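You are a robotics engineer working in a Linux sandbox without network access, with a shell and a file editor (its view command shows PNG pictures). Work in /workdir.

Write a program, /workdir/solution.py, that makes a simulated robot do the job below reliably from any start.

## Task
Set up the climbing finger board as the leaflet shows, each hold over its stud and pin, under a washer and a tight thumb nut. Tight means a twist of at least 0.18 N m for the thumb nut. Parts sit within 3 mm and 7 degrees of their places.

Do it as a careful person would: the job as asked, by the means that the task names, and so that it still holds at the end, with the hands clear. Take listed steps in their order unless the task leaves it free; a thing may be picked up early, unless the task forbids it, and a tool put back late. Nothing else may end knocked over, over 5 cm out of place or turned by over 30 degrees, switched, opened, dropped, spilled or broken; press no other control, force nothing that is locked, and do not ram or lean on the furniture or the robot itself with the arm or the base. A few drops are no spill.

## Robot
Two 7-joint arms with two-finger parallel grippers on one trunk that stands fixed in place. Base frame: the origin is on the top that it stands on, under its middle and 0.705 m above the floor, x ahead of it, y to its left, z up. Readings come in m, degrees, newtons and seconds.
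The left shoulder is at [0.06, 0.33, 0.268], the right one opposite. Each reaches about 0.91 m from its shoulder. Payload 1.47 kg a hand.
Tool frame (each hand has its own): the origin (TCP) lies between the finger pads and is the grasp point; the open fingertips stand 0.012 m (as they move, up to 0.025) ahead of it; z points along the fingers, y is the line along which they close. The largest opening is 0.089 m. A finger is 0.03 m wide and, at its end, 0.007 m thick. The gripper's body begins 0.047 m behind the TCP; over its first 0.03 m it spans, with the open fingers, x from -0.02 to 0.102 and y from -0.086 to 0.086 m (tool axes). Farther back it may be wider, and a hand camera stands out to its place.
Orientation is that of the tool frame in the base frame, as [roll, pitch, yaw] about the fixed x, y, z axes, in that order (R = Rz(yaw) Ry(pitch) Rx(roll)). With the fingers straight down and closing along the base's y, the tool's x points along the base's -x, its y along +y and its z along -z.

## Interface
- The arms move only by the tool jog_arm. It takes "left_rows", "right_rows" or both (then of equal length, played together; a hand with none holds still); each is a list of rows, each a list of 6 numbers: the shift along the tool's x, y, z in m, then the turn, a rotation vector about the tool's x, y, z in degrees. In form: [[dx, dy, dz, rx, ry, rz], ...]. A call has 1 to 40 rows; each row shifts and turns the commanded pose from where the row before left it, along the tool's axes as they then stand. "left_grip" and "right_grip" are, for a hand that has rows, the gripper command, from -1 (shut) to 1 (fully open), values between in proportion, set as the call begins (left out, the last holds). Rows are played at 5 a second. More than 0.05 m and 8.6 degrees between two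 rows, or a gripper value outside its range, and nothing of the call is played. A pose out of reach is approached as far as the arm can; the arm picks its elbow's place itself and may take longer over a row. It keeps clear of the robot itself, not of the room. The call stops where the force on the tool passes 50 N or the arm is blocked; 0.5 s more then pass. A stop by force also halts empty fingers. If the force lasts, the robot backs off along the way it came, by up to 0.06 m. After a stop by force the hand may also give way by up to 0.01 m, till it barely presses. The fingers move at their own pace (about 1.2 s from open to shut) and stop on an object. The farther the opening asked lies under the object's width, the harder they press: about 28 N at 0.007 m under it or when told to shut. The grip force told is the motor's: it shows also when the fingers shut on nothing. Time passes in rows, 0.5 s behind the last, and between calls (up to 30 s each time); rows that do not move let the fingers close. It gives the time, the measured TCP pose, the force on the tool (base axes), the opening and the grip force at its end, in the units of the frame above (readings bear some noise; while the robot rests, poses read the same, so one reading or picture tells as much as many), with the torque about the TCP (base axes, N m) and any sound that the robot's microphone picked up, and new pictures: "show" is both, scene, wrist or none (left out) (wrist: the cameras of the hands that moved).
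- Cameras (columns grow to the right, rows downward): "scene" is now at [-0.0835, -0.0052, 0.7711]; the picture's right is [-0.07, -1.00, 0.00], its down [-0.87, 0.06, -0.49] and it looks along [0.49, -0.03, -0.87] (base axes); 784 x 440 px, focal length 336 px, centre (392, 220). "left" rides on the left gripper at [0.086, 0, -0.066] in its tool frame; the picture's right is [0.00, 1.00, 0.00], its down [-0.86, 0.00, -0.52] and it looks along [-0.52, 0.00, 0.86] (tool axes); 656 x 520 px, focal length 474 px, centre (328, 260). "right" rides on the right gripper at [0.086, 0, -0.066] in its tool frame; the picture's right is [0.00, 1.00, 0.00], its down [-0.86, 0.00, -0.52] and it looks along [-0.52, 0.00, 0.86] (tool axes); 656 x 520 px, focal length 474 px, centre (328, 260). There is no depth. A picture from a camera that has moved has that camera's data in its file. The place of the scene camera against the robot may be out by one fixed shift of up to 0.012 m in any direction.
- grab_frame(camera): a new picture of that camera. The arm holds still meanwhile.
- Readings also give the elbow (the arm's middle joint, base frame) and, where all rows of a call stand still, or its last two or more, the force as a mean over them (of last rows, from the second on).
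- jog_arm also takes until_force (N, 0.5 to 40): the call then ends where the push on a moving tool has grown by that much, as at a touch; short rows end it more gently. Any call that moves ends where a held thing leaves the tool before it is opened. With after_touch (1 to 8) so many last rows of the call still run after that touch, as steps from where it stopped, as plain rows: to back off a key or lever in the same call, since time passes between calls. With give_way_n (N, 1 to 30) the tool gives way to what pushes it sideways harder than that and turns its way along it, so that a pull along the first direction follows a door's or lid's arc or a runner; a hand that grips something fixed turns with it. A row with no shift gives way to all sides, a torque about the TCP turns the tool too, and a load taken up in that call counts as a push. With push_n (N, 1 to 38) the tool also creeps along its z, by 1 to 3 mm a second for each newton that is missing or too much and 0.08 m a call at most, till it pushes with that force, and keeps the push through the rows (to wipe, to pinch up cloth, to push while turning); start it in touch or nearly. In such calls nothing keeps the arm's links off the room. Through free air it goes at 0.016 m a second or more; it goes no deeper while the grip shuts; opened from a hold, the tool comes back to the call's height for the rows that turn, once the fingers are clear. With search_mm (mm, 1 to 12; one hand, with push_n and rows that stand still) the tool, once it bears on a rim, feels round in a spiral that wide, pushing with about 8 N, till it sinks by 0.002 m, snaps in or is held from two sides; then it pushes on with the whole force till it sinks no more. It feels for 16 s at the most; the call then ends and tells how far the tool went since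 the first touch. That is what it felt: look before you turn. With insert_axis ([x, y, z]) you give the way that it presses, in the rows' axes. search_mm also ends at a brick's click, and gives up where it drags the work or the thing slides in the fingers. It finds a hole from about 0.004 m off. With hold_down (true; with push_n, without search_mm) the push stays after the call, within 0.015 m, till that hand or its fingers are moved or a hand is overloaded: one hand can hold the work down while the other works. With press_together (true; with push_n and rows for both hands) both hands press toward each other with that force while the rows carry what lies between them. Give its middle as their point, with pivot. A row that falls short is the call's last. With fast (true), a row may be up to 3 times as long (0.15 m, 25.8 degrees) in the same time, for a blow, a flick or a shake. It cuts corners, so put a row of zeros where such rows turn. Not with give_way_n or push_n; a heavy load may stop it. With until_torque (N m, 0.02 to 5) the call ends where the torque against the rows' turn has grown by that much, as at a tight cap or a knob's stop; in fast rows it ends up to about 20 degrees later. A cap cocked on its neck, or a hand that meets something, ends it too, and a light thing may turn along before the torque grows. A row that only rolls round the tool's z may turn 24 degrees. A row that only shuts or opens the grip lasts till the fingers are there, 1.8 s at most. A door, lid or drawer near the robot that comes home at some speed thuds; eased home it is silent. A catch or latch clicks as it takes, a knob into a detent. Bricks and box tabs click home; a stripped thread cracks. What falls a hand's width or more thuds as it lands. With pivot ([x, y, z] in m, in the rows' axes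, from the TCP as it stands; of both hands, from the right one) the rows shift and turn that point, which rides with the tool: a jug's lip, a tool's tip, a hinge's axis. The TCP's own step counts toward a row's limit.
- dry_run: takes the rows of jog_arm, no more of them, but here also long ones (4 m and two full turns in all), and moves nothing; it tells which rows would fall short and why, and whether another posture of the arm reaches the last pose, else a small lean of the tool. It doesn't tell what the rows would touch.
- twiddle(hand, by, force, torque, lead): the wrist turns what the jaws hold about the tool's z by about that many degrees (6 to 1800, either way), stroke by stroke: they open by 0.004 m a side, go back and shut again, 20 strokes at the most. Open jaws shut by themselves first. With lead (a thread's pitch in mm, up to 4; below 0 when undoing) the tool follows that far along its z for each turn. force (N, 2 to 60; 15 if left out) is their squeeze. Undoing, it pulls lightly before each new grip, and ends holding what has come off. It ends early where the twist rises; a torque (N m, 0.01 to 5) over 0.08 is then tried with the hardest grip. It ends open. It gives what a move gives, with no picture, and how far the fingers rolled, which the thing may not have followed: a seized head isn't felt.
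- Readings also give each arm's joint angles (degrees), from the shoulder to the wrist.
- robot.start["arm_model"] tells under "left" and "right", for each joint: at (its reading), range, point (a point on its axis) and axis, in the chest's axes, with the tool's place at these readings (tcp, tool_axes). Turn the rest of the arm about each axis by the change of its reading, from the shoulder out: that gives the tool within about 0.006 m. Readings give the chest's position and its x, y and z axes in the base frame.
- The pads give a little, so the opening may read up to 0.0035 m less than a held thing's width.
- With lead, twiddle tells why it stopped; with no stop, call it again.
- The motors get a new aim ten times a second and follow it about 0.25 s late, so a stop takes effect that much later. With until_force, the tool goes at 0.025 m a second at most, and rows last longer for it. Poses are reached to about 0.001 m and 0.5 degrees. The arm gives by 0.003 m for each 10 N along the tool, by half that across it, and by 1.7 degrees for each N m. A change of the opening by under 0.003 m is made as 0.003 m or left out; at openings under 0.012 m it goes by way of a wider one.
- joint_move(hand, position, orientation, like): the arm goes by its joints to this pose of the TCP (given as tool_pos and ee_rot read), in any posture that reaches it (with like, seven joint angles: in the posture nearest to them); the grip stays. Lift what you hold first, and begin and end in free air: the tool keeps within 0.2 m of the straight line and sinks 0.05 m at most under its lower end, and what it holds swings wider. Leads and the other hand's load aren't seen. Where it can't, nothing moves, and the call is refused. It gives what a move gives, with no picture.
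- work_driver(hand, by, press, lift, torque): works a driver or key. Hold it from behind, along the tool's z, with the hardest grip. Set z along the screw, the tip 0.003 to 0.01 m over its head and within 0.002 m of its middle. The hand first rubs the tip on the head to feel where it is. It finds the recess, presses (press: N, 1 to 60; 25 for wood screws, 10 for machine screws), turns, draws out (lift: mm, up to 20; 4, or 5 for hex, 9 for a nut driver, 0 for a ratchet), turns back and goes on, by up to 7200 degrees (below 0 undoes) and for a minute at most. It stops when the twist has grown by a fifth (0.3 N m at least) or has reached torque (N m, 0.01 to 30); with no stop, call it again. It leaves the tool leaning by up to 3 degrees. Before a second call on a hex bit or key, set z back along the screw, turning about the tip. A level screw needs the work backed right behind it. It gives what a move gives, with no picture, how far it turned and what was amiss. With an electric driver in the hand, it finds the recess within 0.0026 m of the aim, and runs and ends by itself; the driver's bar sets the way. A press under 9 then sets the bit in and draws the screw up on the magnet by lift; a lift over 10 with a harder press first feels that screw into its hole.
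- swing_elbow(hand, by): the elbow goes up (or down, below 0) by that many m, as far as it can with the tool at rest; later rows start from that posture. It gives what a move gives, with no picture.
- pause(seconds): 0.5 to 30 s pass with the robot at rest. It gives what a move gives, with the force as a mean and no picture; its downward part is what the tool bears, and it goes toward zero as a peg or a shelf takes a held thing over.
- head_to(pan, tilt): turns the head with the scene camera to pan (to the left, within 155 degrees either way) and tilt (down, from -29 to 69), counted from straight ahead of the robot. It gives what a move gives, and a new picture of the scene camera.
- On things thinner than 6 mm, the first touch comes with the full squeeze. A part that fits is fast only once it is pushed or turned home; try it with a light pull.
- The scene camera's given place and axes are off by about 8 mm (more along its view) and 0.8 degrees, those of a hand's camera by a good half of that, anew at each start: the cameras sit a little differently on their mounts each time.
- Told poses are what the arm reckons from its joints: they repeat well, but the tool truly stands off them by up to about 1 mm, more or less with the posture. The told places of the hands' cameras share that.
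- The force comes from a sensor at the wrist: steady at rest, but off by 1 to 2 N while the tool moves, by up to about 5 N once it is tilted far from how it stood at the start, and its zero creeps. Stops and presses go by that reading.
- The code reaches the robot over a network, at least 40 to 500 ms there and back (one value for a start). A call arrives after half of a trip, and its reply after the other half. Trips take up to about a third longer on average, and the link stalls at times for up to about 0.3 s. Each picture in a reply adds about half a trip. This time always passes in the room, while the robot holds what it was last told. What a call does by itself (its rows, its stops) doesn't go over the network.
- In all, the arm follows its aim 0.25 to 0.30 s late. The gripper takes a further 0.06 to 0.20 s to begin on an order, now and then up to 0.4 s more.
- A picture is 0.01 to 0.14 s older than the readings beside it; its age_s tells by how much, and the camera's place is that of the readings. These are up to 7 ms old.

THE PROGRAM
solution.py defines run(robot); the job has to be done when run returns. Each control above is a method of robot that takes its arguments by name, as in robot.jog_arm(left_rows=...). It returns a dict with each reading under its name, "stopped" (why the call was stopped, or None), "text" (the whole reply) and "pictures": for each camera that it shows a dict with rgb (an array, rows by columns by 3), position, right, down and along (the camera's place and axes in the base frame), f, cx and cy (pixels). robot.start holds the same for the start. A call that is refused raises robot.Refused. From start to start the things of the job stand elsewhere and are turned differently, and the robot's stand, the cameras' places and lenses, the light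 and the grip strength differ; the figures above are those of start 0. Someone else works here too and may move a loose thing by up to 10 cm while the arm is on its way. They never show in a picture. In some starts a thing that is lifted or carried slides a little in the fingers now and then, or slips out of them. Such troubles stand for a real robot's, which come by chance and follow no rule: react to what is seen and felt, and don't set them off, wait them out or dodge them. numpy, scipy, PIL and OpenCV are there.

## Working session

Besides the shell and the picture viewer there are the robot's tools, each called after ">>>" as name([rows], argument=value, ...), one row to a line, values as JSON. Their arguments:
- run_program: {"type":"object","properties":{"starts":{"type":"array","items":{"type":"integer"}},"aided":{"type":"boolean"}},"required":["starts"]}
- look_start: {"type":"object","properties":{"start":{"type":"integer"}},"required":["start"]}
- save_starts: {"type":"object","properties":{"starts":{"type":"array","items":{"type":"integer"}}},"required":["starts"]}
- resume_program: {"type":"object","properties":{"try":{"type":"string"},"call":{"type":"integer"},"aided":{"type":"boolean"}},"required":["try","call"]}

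Start 0 reads:
time_s: 0.0
left_tool_pos: [0.382, 0.2597, 0.3545]
left_ee_rot: [-180.0, -0.2, -179.9]
left_wrist_force: [0.0, 0.0, 0.0]
left_ft_torque: [0.0, 0.0, 0.0]
left_grip_width: 0.0889
left_gripper_force: 0.1
left_joint angles: [77.5, -44.7, -41.6, 120.9, -27.9, 95.0, -137.3]
left_elbow: [0.055, 0.5121, 0.5041]
right_tool_pos: [0.5498, -0.3301, 0.2164]
right_ee_rot: [-180.0, 0.1, -180.0]
right_wrist_force: [0.0, 0.0, 0.0]
right_ft_torque: [0.0, 0.0, 0.0]
right_grip_width: 0.0889
right_gripper_force: 0.0
right_joint angles: [104.5, -35.8, -89.9, 111.4, -37.8, 72.8, -152.4]
right_elbow: [0.1541, -0.4829, 0.5058]
chest position: [0.0, 0.0, 0.268]
chest axes: [[1.0, 0.0, 0.0], [0.0, 1.0, 0.0], [0.0, 0.0, 1.0]]
head pan, tilt: [-3.9, 60.8]
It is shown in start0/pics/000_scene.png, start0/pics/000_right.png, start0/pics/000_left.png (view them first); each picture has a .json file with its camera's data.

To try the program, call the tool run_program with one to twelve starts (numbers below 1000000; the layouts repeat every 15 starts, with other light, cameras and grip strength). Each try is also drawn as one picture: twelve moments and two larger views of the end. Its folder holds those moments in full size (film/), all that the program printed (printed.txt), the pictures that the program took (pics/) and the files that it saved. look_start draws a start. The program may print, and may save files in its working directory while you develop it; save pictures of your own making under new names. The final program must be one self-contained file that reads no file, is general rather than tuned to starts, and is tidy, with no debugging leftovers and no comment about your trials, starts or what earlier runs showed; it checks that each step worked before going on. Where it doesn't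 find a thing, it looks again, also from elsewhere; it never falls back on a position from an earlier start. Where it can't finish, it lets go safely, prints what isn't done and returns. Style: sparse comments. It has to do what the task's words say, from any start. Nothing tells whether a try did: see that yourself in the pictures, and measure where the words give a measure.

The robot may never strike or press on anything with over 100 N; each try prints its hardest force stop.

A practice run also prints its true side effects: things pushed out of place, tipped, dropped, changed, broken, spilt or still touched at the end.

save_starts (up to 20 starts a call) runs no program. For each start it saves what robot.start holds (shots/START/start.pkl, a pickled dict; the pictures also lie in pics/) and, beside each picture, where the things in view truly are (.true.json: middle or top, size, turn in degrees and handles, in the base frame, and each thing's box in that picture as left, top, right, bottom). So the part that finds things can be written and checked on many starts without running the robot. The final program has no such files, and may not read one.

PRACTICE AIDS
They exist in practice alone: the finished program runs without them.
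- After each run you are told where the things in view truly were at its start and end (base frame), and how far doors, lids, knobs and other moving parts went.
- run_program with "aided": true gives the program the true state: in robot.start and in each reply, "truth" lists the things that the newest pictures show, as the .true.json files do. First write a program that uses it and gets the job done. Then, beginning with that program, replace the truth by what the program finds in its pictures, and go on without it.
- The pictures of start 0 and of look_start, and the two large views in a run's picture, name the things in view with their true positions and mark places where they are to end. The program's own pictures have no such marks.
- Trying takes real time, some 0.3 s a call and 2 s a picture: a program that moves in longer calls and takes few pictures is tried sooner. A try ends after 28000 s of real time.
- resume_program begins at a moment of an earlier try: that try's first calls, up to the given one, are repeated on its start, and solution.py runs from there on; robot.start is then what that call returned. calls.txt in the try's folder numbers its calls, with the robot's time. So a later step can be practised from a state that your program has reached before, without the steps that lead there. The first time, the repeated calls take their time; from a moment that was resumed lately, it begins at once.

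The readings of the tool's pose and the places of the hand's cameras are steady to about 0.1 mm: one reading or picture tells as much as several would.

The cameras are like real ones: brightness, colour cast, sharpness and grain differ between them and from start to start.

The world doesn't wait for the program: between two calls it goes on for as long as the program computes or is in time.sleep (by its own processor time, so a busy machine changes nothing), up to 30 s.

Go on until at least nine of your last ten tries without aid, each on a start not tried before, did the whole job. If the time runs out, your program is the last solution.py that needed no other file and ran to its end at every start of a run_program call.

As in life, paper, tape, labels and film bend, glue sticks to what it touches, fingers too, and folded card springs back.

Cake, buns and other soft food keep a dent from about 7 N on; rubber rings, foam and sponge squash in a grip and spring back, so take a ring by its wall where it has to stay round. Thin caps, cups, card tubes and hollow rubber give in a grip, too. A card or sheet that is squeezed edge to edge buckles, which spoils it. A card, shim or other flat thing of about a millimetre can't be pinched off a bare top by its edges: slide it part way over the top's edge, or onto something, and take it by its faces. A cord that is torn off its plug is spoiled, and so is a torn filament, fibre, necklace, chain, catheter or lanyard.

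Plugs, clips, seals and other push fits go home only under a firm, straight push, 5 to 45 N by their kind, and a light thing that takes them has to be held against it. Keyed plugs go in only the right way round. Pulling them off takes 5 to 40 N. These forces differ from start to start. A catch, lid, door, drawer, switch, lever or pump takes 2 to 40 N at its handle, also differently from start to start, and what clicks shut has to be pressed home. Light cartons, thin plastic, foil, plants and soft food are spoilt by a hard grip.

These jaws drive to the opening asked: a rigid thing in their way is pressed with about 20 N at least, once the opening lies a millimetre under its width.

```bash
cd /workdir; ls -laR . | head -50; cat start0/pics/*.json; nproc; free -g; python3 -c "import cv2, scipy, numpy; print(cv2.__version__, scipy.__version__, numpy.__version__)"; pip list 2>/dev/null
```

```text
.:
total 16
drwxr-xr-x  4 agent agent 4096 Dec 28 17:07 .
drwxr-xr-x 22 root  root  4096 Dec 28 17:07 ..
drwxr-xr-x  2 agent agent 4096 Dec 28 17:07 pics
drwxr-xr-x  3 agent agent 4096 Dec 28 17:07 start0

./pics:
total 8
drwxr-xr-x 2 agent agent 4096 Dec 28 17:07 .
drwxr-xr-x 4 agent agent 4096 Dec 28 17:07 ..

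./start0:
total 12
drwxr-xr-x 3 agent agent 4096 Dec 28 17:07 .
drwxr-xr-x 4 agent agent 4096 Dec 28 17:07 ..
drwxr-xr-x 2 agent agent 4096 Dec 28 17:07 pics

./start0/pics:
total 1528
drwxr-xr-x 2 agent agent   4096 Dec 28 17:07 .
drwxr-xr-x 3 agent agent   4096 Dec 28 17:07 ..
-rw-r--r-- 1 agent agent    195 Jan  1  1970 000_left.json
-rw-r--r-- 1 agent agent 527406 Jan  1  1970 000_left.png
-rw-r--r-- 1 agent agent    195 Jan  1  1970 000_right.json
-rw-r--r-- 1 agent agent 491284 Jan  1  1970 000_right.png
-rw-r--r-- 1 agent agent    199 Jan  1  1970 000_scene.json
-rw-r--r-- 1 agent agent 521949 Jan  1  1970 000_scene.png
{"position": [0.2967, 0.2598, 0.4212], "right": [-0.001, 1.0, -0.0004], "down": [0.8576, 0.0011, 0.5144], "along": [0.5144, 0.0002, -0.8576], "f": 474.1, "cx": 328.0, "cy": 260.0, "age_s": 0.044}{"position": [0.4634, -0.3304, 0.2824], "right": [0.0011, 1.0, -0.0], "down": [0.8553, -0.0009, 0.5183], "along": [0.5183, -0.0006, -0.8553], "f": 474.1, "cx": 328.0, "cy": 260.0, "age_s": 0.037}{"position": [-0.0835, -0.0052, 0.7711], "right": [-0.068, -0.9977, 0.0], "down": [-0.8708, 0.0594, -0.488], "along": [0.4869, -0.0332, -0.8728], "f": 336.3, "cx": 392.0, "cy": 220.0, "age_s": 0.053}2
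               total        used        free      shared  buff/cache   available
Mem:               3           0           3           0           0           3
Swap:              0           0           0
4.12.0 1.16.1 2.3.5
```

View /workdir/start0/pics/000_scene.png

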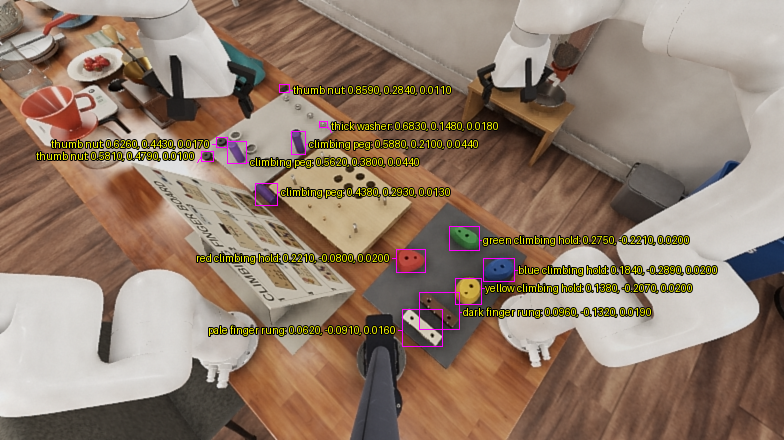

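View /workdir/start0/pics/000_right.png

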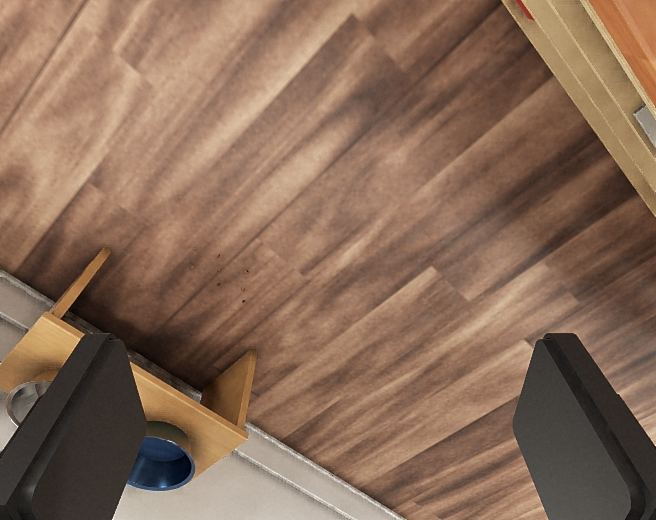

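View /workdir/start0/pics/000_left.png

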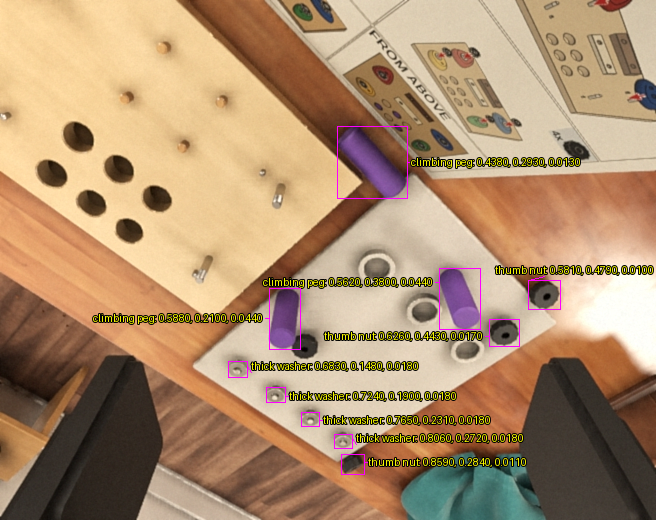

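>>> save_starts(starts=[0,1,2,3,4,5,6,7,8,9,10,11,12,13,14])

```text
shots/0: start.pkl, pics/000_scene.true.json, pics/000_right.true.json, pics/000_left.true.json
shots/1: start.pkl, pics/000_scene.true.json, pics/000_right.true.json, pics/000_left.true.json
shots/2: start.pkl, pics/000_scene.true.json, pics/000_right.true.json, pics/000_left.true.json
shots/3: start.pkl, pics/000_scene.true.json, pics/000_right.true.json, pics/000_left.true.json
shots/4: start.pkl, pics/000_scene.true.json, pics/000_right.true.json, pics/000_left.true.json
shots/5: start.pkl, pics/000_scene.true.json, pics/000_right.true.json, pics/000_left.true.json
shots/6: start.pkl, pics/000_scene.true.json, pics/000_right.true.json, pics/000_left.true.json
shots/7: start.pkl, pics/000_scene.true.json, pics/000_right.true.json, pics/000_left.true.json
shots/8: start.pkl, pics/000_scene.true.json, pics/000_right.true.json, pics/000_left.true.json
shots/9: start.pkl, pics/000_scene.true.json, pics/000_right.true.json, pics/000_left.true.json
shots/10: start.pkl, pics/000_scene.true.json, pics/000_right.true.json, pics/000_left.true.json
shots/11: start.pkl, pics/000_scene.true.json, pics/000_right.true.json, pics/000_left.true.json
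shots/12: start.pkl, pics/000_scene.true.json, pics/000_right.true.json, pics/000_left.true.json
shots/13: start.pkl, pics/000_scene.true.json, pics/000_right.true.json, pics/000_left.true.json
shots/14: start.pkl, pics/000_scene.true.json, pics/000_right.true.json, pics/000_left.true.json
```

>>> look_start(start=1)

```text
time_s: 0.0
left_tool_pos: [0.3819, 0.2616, 0.3284]
left_ee_rot: [180.0, 0.0, -180.0]
left_wrist_force: [0.0, 0.0, 0.0]
left_ft_torque: [0.0, 0.0, 0.0]
left_grip_width: 0.0888
left_gripper_force: 0.0
left_joint angles: [75.4, -45.5, -42.3, 125.8, -28.7, 91.1, -137.7]
left_elbow: [0.048, 0.5151, 0.5008]
right_tool_pos: [0.5497, -0.3301, 0.216]
right_ee_rot: [-180.0, 0.1, 180.0]
right_wrist_force: [0.0, 0.0, 0.0]
right_ft_torque: [0.0, 0.0, 0.0]
right_grip_width: 0.0888
right_gripper_force: 0.1
right_joint angles: [105.1, -42.4, -86.9, 110.7, -43.8, 76.8, -148.5]
right_elbow: [0.1609, -0.5048, 0.4859]
chest position: [-0.0002, -0.0, 0.268]
chest axes: [[1.0, 0.0, 0.0], [0.0, 1.0, 0.0], [0.0, 0.0, 1.0]]
pictures: runs/002_start1/pics/000_scene.png, runs/002_start1/pics/000_right.png, runs/002_start1/pics/000_left.png
```

```bash
cd /workdir; ls -R shots/0 runs; cat shots/0/pics/000_scene.true.json | python3 -m json.tool | head -300; python3 -c "
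import pickle
d=pickle.load(open('shots/0/start.pkl','rb'))
for k,v in d.items():
    if k=='pictures':
        print(k,{a:{x:(y.shape if hasattr(y,'shape') else y) for x,y in b.items()} for a,b in v.items()})
    else: print(k,v)
"
```

```text
runs:
002_start1

runs/002_start1:
pics

runs/002_start1/pics:
000_left.json
000_left.png
000_right.json
000_right.png
000_scene.json
000_scene.png

shots/0:
pics
start.pkl

shots/0/pics:
000_left.json
000_left.png
000_left.true.json
000_right.json
000_right.png
000_right.true.json
000_scene.json
000_scene.png
000_scene.true.json
{
    "time_s": 0.0,
    "things": [
        {
            "name": "red climbing hold",
            "centre": [
                0.221,
                -0.08,
                0.02
            ],
            "size": [
                0.057,
                0.07,
                0.022
            ],
            "yaw": 178.0,
            "tilt": 0,
            "foot_top_z": [
                0.009,
                0.031
            ],
            "box": [
                396,
                249,
                425,
                272
            ]
        },
        {
            "name": "thick washer",
            "centre": [
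                0.683,
                0.148,
                0.018
            ],
            "size": [
                0.022,
                0.022,
                0.004
            ],
            "yaw": 45.0,
            "tilt": 0,
            "foot_top_z": [
                0.016,
                0.02
            ],
            "box": [
                319,
                121,
                327,
                127
            ]
        },
        {
            "name": "blue climbing hold",
            "centre": [
                0.184,
                -0.289,
                0.02
            ],
            "size": [
                0.048,
                0.078,
                0.022
            ],
            "yaw": 22.0,
            "tilt": 0,
            "foot_top_z": [
                0.009,
                0.031
            ],
            "box": [
                483,
                258,
                514,
                281
            ]
        },
        {
            "name": "thick washer",
            "centre": [
                0.724,
                0.19,
                0.018
            ],
            "size": [
                0.022,
                0.022,
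                0.004
            ],
            "yaw": 45.0,
            "tilt": 0,
            "foot_top_z": [
                0.016,
                0.02
            ]
        },
        {
            "name": "yellow climbing hold",
            "centre": [
                0.138,
                -0.207,
                0.02
            ],
            "size": [
                0.055,
                0.064,
                0.022
            ],
            "yaw": 46.0,
            "tilt": 0,
            "foot_top_z": [
                0.009,
                0.031
            ],
            "box": [
                455,
                278,
                481,
                304
            ]
        },
        {
            "name": "thick washer",
            "centre": [
                0.765,
                0.231,
                0.018
            ],
            "size": [
                0.022,
                0.022,
                0.004
            ],
            "yaw": 45.0,
            "tilt": 0,
            "foot_top_z": [
                0.016,
                0.02
            ]
        },
        {
            "name": "green climbing hold",
            "centre": [
                0.275,
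                -0.221,
                0.02
            ],
            "size": [
                0.044,
                0.082,
                0.022
            ],
            "yaw": -40.0,
            "tilt": 0,
            "foot_top_z": [
                0.009,
                0.031
            ],
            "box": [
                449,
                226,
                479,
                250
            ]
        },
        {
            "name": "thick washer",
            "centre": [
                0.806,
                0.272,
                0.018
            ],
            "size": [
                0.022,
                0.022,
                0.004
            ],
            "yaw": 45.0,
            "tilt": 0,
            "foot_top_z": [
                0.016,
                0.02
            ]
        },
        {
            "name": "dark finger rung",
            "centre": [
                0.096,
                -0.132,
                0.019
            ],
            "size": [
                0.092,
                0.024,
                0.02
            ],
            "yaw": 45.0,
            "tilt": 0,
            "foot_top_z": [
                0.009,
                0.029
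            ],
            "box": [
                419,
                292,
                459,
                329
            ]
        },
        {
            "name": "pale finger rung",
            "centre": [
                0.062,
                -0.091,
                0.016
            ],
            "size": [
                0.092,
                0.024,
                0.014
            ],
            "yaw": 46.0,
            "tilt": 0,
            "foot_top_z": [
                0.009,
                0.023
            ],
            "box": [
                402,
                309,
                442,
                346
            ]
        },
        {
            "name": "climbing peg",
            "centre": [
                0.562,
                0.38,
                0.044
            ],
            "size": [
                0.025,
                0.025,
                0.07
            ],
            "yaw": -5.0,
            "tilt": 0,
            "foot_top_z": [
                0.009,
                0.079
            ],
            "box": [
                227,
                141,
                246,
                163
            ]
        },
        {
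            "name": "climbing peg",
            "centre": [
                0.438,
                0.293,
                0.013
            ],
            "size": [
                0.025,
                0.025,
                0.07
            ],
            "yaw": -47.0,
            "tilt": 90,
            "foot_top_z": [
                0.0,
                0.025
            ],
            "box": [
                255,
                183,
                277,
                205
            ]
        },
        {
            "name": "climbing peg",
            "centre": [
                0.588,
                0.21,
                0.044
            ],
            "size": [
                0.025,
                0.025,
                0.07
            ],
            "yaw": 156.0,
            "tilt": 0,
            "foot_top_z": [
stopped None
text time_s: 0.0
left_tool_pos: [0.382, 0.2597, 0.3545]
left_ee_rot: [-180.0, -0.2, -179.9]
left_wrist_force: [0.0, 0.0, 0.0]
left_ft_torque: [0.0, 0.0, 0.0]
left_grip_width: 0.0889
left_gripper_force: 0.1
left_joint angles: [77.5, -44.7, -41.6, 120.9, -27.9, 95.0, -137.3]
left_elbow: [0.055, 0.5121, 0.5041]
right_tool_pos: [0.5498, -0.3301, 0.2164]
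right_ee_rot: [-180.0, 0.1, -180.0]
right_wrist_force: [0.0, 0.0, 0.0]
right_ft_torque: [0.0, 0.0, 0.0]
right_grip_width: 0.0889
right_gripper_force: 0.0
right_joint angles: [104.5, -35.8, -89.9, 111.4, -37.8, 72.8, -152.4]
right_elbow: [0.1541, -0.4829, 0.5058]
chest position: [0.0, 0.0, 0.268]
chest axes: [[1.0, 0.0, 0.0], [0.0, 1.0, 0.0], [0.0, 0.0, 1.0]]
head pan, tilt: [-3.9, 60.8]
time_s 0.0
left_tool_pos [0.382, 0.2597, 0.3545]
left_ee_rot [-180.0, -0.2, -179.9]
left_wrist_force [0.0, 0.0, 0.0]
left_ft_torque [0.0, 0.0, 0.0]
left_grip_width 0.0889
left_gripper_force 0.1
left_joint angles [77.5, -44.7, -41.6, 120.9, -27.9, 95.0, -137.3]
left_elbow [0.055, 0.5121, 0.5041]
right_tool_pos [0.5498, -0.3301, 0.2164]
right_ee_rot [-180.0, 0.1, -180.0]
right_wrist_force [0.0, 0.0, 0.0]
right_ft_torque [0.0, 0.0, 0.0]
right_grip_width 0.0889
right_gripper_force 0.0
right_joint angles [104.5, -35.8, -89.9, 111.4, -37.8, 72.8, -152.4]
right_elbow [0.1541, -0.4829, 0.5058]
chest position [0.0, 0.0, 0.268]
chest axes [[1.0, 0.0, 0.0], [0.0, 1.0, 0.0], [0.0, 0.0, 1.0]]
head pan, tilt [-3.9, 60.8]
pictures {'scene': {'position': (3,), 'right': (3,), 'down': (3,), 'along': (3,), 'f': 336.3, 'cx': 392.0, 'cy': 220.0, 'age_s': 0.053, 'rgb': (440, 784, 3)}, 'right': {'position': (3,), 'right': (3,), 'down': (3,), 'along': (3,), 'f': 474.1, 'cx': 328.0, 'cy': 260.0, 'age_s': 0.037, 'rgb': (520, 656, 3)}, 'left': {'position': (3,), 'right': (3,), 'down': (3,), 'along': (3,), 'f': 474.1, 'cx': 328.0, 'cy': 260.0, 'age_s': 0.044, 'rgb': (520, 656, 3)}}
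arm_model {'left': {'at': [77.5, -44.69, -41.63, 120.92, -27.85, 95.04, -137.28], 'range': [[-175.0, 175.0], [-116.0, 118.0], [-175.0, 175.0], [-3.0, 181.0], [-175.0, 175.0], [-95.0, 178.0], [-175.0, 175.0]], 'point': [[0.06, 0.33, 0.0], [0.06, 0.33, 0.0], [0.0154, 0.5312, 0.2083], [0.0555, 0.5115, 0.2359], [0.3269, 0.3112, 0.3335], [0.3269, 0.3112, 0.3335], [0.3826, 0.2597, 0.2363]], 'axis': [[0.0, 0.0, -1.0], [0.9763, 0.2164, 0.0], [0.1522, -0.6867, -0.7109], [0.6276, 0.6228, -0.4672], [-0.7333, 0.6745, -0.0858], [0.6771, 0.7358, -0.002], [0.0028, 0.0001, 1.0]], 'slides': [False, False, False, False, False, False, False], 'tcp': [0.3821, 0.2597, 0.0865], 'tool_axes': [[-1.0, -0.0017, 0.0028], [-0.0017, 1.0, -0.0001], [-0.0028, -0.0001, -1.0]]}, 'right': {'at': [104.52, -35.85, -89.89, 111.42, -37.85, 72.75, -152.42], 'range': [[-175.0, 175.0], [-116.0, 118.0], [-175.0, 175.0], [-3.0, 181.0], [-175.0, 175.0], [-95.0, 178.0], [-175.0, 175.0]], 'point': [[0.06, -0.33, 0.0], [0.06, -0.33, 0.0], [0.103, -0.4961, 0.2375], [0.1538, -0.4829, 0.2376], [0.482, -0.3653, 0.1951], [0.482, -0.3653, 0.1951], [0.5495, -0.3302, 0.0982]], 'axis': [[0.0, 0.0, 1.0], [-0.9681, -0.2507, 0.0], [0.1468, -0.5669, 0.8106], [-0.205, 0.7842, 0.5856], [0.8473, 0.4417, -0.2949], [-0.4625, 0.8866, -0.0008], [0.0018, 0.0, -1.0]], 'slides': [False, False, False, False, False, False, False], 'tcp': [0.5498, -0.3302, -0.0516], 'tool_axes': [[-1.0, 0.0006, -0.0018], [0.0006, 1.0, 0.0], [0.0018, 0.0, -1.0]]}}
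```

View /workdir/runs/002_start1/pics/000_scene.png

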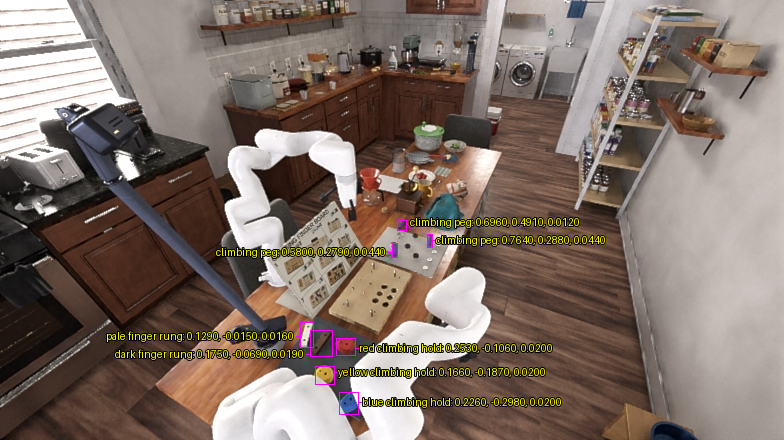

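```bash
cd /workdir; mkdir -p v; cat > mont.py <<'E'
import sys,cv2,numpy as np
def mont(files,cols,out,scale=1,labels=None):
    ims=[cv2.imread(f) if isinstance(f,str) else f for f in files]
    ims=[cv2.resize(i,None,fx=scale,fy=scale,interpolation=cv2.INTER_AREA if scale<1 else cv2.INTER_CUBIC) for i in ims]
    h=max(i.shape[0] for i in ims);w=max(i.shape[1] for i in ims)
    rows=(len(ims)+cols-1)//cols
    M=np.zeros((rows*h,cols*w,3),np.uint8)
    for k,i in enumerate(ims):
        i=i.copy()
        if labels: cv2.putText(i,str(labels[k]),(4,16),0,0.55,(0,255,255),2)
        M[k//cols*h:k//cols*h+i.shape[0],k%cols*w:k%cols*w+i.shape[1]]=i
    cv2.imwrite(out,M)
if __name__=='__main__':
    mont(sys.argv[4:],int(sys.argv[2]),sys.argv[1],float(sys.argv[3]),[f.split('/')[-1][:-4] for f in sys.argv[4:]])
E
python3 -c "
from mont import mont
for a in range(3):
    r=range(a*6,min(15,a*6+6))
    mont([f'shots/{i}/pics/000_scene.png' for i in r],2,f'v/s{a}.png',1,list(r))
import pickle,json
for i in range(15):
    d=pickle.load(open(f'shots/{i}/start.pkl','rb'))
    p=d['pictures']['scene']
    print(i,d['left_tool_pos'],d['left_ee_rot'],d['right_tool_pos'],d['right_ee_rot'],d.get('head pan, tilt'),p['position'],p['along'],p['f'],p['rgb'].shape,d['pictures']['left']['f'],d['pictures']['right']['f'], d['chest position'])
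"

```

```text
0 [0.382, 0.2597, 0.3545] [-180.0, -0.2, -179.9] [0.5498, -0.3301, 0.2164] [-180.0, 0.1, -180.0] [-3.9, 60.8] [-0.0835 -0.0052  0.7711] [ 0.4869 -0.0332 -0.8728] 336.3 (440, 784, 3) 474.1 474.1 [0.0, 0.0, 0.268]
1 [0.3819, 0.2616, 0.3284] [180.0, 0.0, -180.0] [0.5497, -0.3301, 0.216] [-180.0, 0.1, 180.0] None [ 0.2253 -0.7251  1.0244] [ 0.2683  0.7525 -0.6014] 308.9 (440, 784, 3) 474.1 474.1 [-0.0002, -0.0, 0.268]
2 [0.395, 0.241, 0.269] [180.0, 0.0, -180.0] [0.5496, -0.3304, 0.2693] [180.0, 0.1, 179.9] [13.6, 57.7] [-0.081   0.0192  0.7753] [ 0.5199  0.126  -0.8449] 323.2 (440, 784, 3) 474.1 474.1 [0.0002, -0.0, 0.268]
3 [0.3806, 0.2631, 0.321] [-180.0, -0.1, -179.9] [0.6649, -0.3298, 0.2159] [180.0, 0.0, -180.0] None [ 0.3524 -0.6489  1.272 ] [ 0.1884  0.7119 -0.6765] 272.9 (440, 784, 3) 474.1 474.1 [0.0, 0.0, 0.268]
4 [0.4136, 0.208, 0.2456] [180.0, -0.1, -179.9] [0.5492, -0.3308, 0.2451] [-180.0, 0.0, 179.9] None [ 0.2801 -1.0065  1.5929] [ 0.283   0.7217 -0.6317] 333.4 (440, 784, 3) 474.1 474.1 [0.0001, -0.0, 0.2679]
5 [0.2964, 0.6536, 0.3513] [-180.0, 0.0, 180.0] [0.6651, -0.3298, 0.1794] [180.0, 0.0, -180.0] [-6.0, 60.8] [-0.0838 -0.008   0.771 ] [ 0.4849 -0.0508 -0.8731] 347.7 (440, 784, 3) 474.1 474.1 [0.0001, 0.0001, 0.2683]
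6 [0.4044, 0.225, 0.321] [179.9, 0.1, -180.0] [0.6656, -0.3301, 0.2164] [179.9, 0.1, 179.9] [0.3, 60.0] [-8.220e-02  4.000e-04  7.721e-01] [ 0.4993  0.0029 -0.8664] 346.1 (440, 784, 3) 474.1 474.1 [-0.0001, -0.0001, 0.268]
7 [0.3862, 0.2552, 0.3216] [180.0, 0.0, -180.0] [0.5497, -0.3301, 0.2158] [-180.0, 0.0, -180.0] [9.3, 62.5] [-0.0869  0.012   0.7688] [ 0.4557  0.0746 -0.887 ] 306.1 (440, 784, 3) 474.1 474.1 [0.0002, -0.0001, 0.2679]
8 [0.3506, 0.1747, 0.327] [-180.0, 0.0, 180.0] [0.5497, -0.3301, 0.2162] [180.0, 0.1, 179.9] None [ 0.9355 -1.0283  1.1259] [-0.1129  0.8176 -0.5646] 344.8 (440, 784, 3) 474.1 474.1 [-0.0, 0.0001, 0.2679]
9 [0.2887, 0.6589, 0.2765] [180.0, 0.0, -180.0] [0.5496, -0.3298, 0.2769] [-180.0, 0.0, -180.0] [-7.5, 60.7] [-0.0838 -0.01    0.7711] [ 0.4845 -0.0639 -0.8725] 262.9 (440, 784, 3) 474.1 474.1 [0.0, -0.0002, 0.2679]
10 [0.4731, 0.3202, 0.2661] [180.0, 0.0, -179.9] [0.5499, -0.3302, 0.2665] [-179.9, 0.1, -179.9] None [ 0.4476 -0.7038  1.5259] [ 0.1569  0.6385 -0.7534] 233.8 (440, 784, 3) 474.1 474.1 [0.0001, -0.0001, 0.2678]
11 [0.4256, 0.3224, 0.2678] [-180.0, -0.1, 180.0] [0.4344, -0.3304, 0.2677] [180.0, 0.0, 179.9] [-8.2, 64.6] [-0.0899 -0.0101  0.7661] [ 0.4244 -0.0609 -0.9034] 350.1 (440, 784, 3) 474.1 474.1 [0.0001, -0.0, 0.268]
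12 [0.4324, 0.687, 0.2533] [179.9, -0.1, -179.9] [0.5497, -0.3305, 0.2533] [-180.0, 0.0, 179.9] None [ 0.8221 -1.1783  0.6151] [-0.0536  0.9301 -0.3633] 419.2 (440, 784, 3) 474.1 474.1 [-0.0, 0.0, 0.268]
13 [0.3697, 0.2782, 0.3551] [180.0, 0.0, 179.9] [0.5492, -0.3296, 0.2162] [-179.9, 0.0, 180.0] None [ 1.0617 -0.8686  1.6031] [-0.1113  0.6949 -0.7104] 304.2 (440, 784, 3) 474.1 474.1 [0.0, -0.0001, 0.2681]
14 [0.3915, 0.2466, 0.3238] [180.0, 0.0, 180.0] [0.5497, -0.3301, 0.2162] [-180.0, 0.1, 180.0] None [ 0.4586 -0.9497  0.6277] [ 0.1137  0.8951 -0.4311] 453.2 (440, 784, 3) 474.1 474.1 [-0.0001, 0.0001, 0.268]
```

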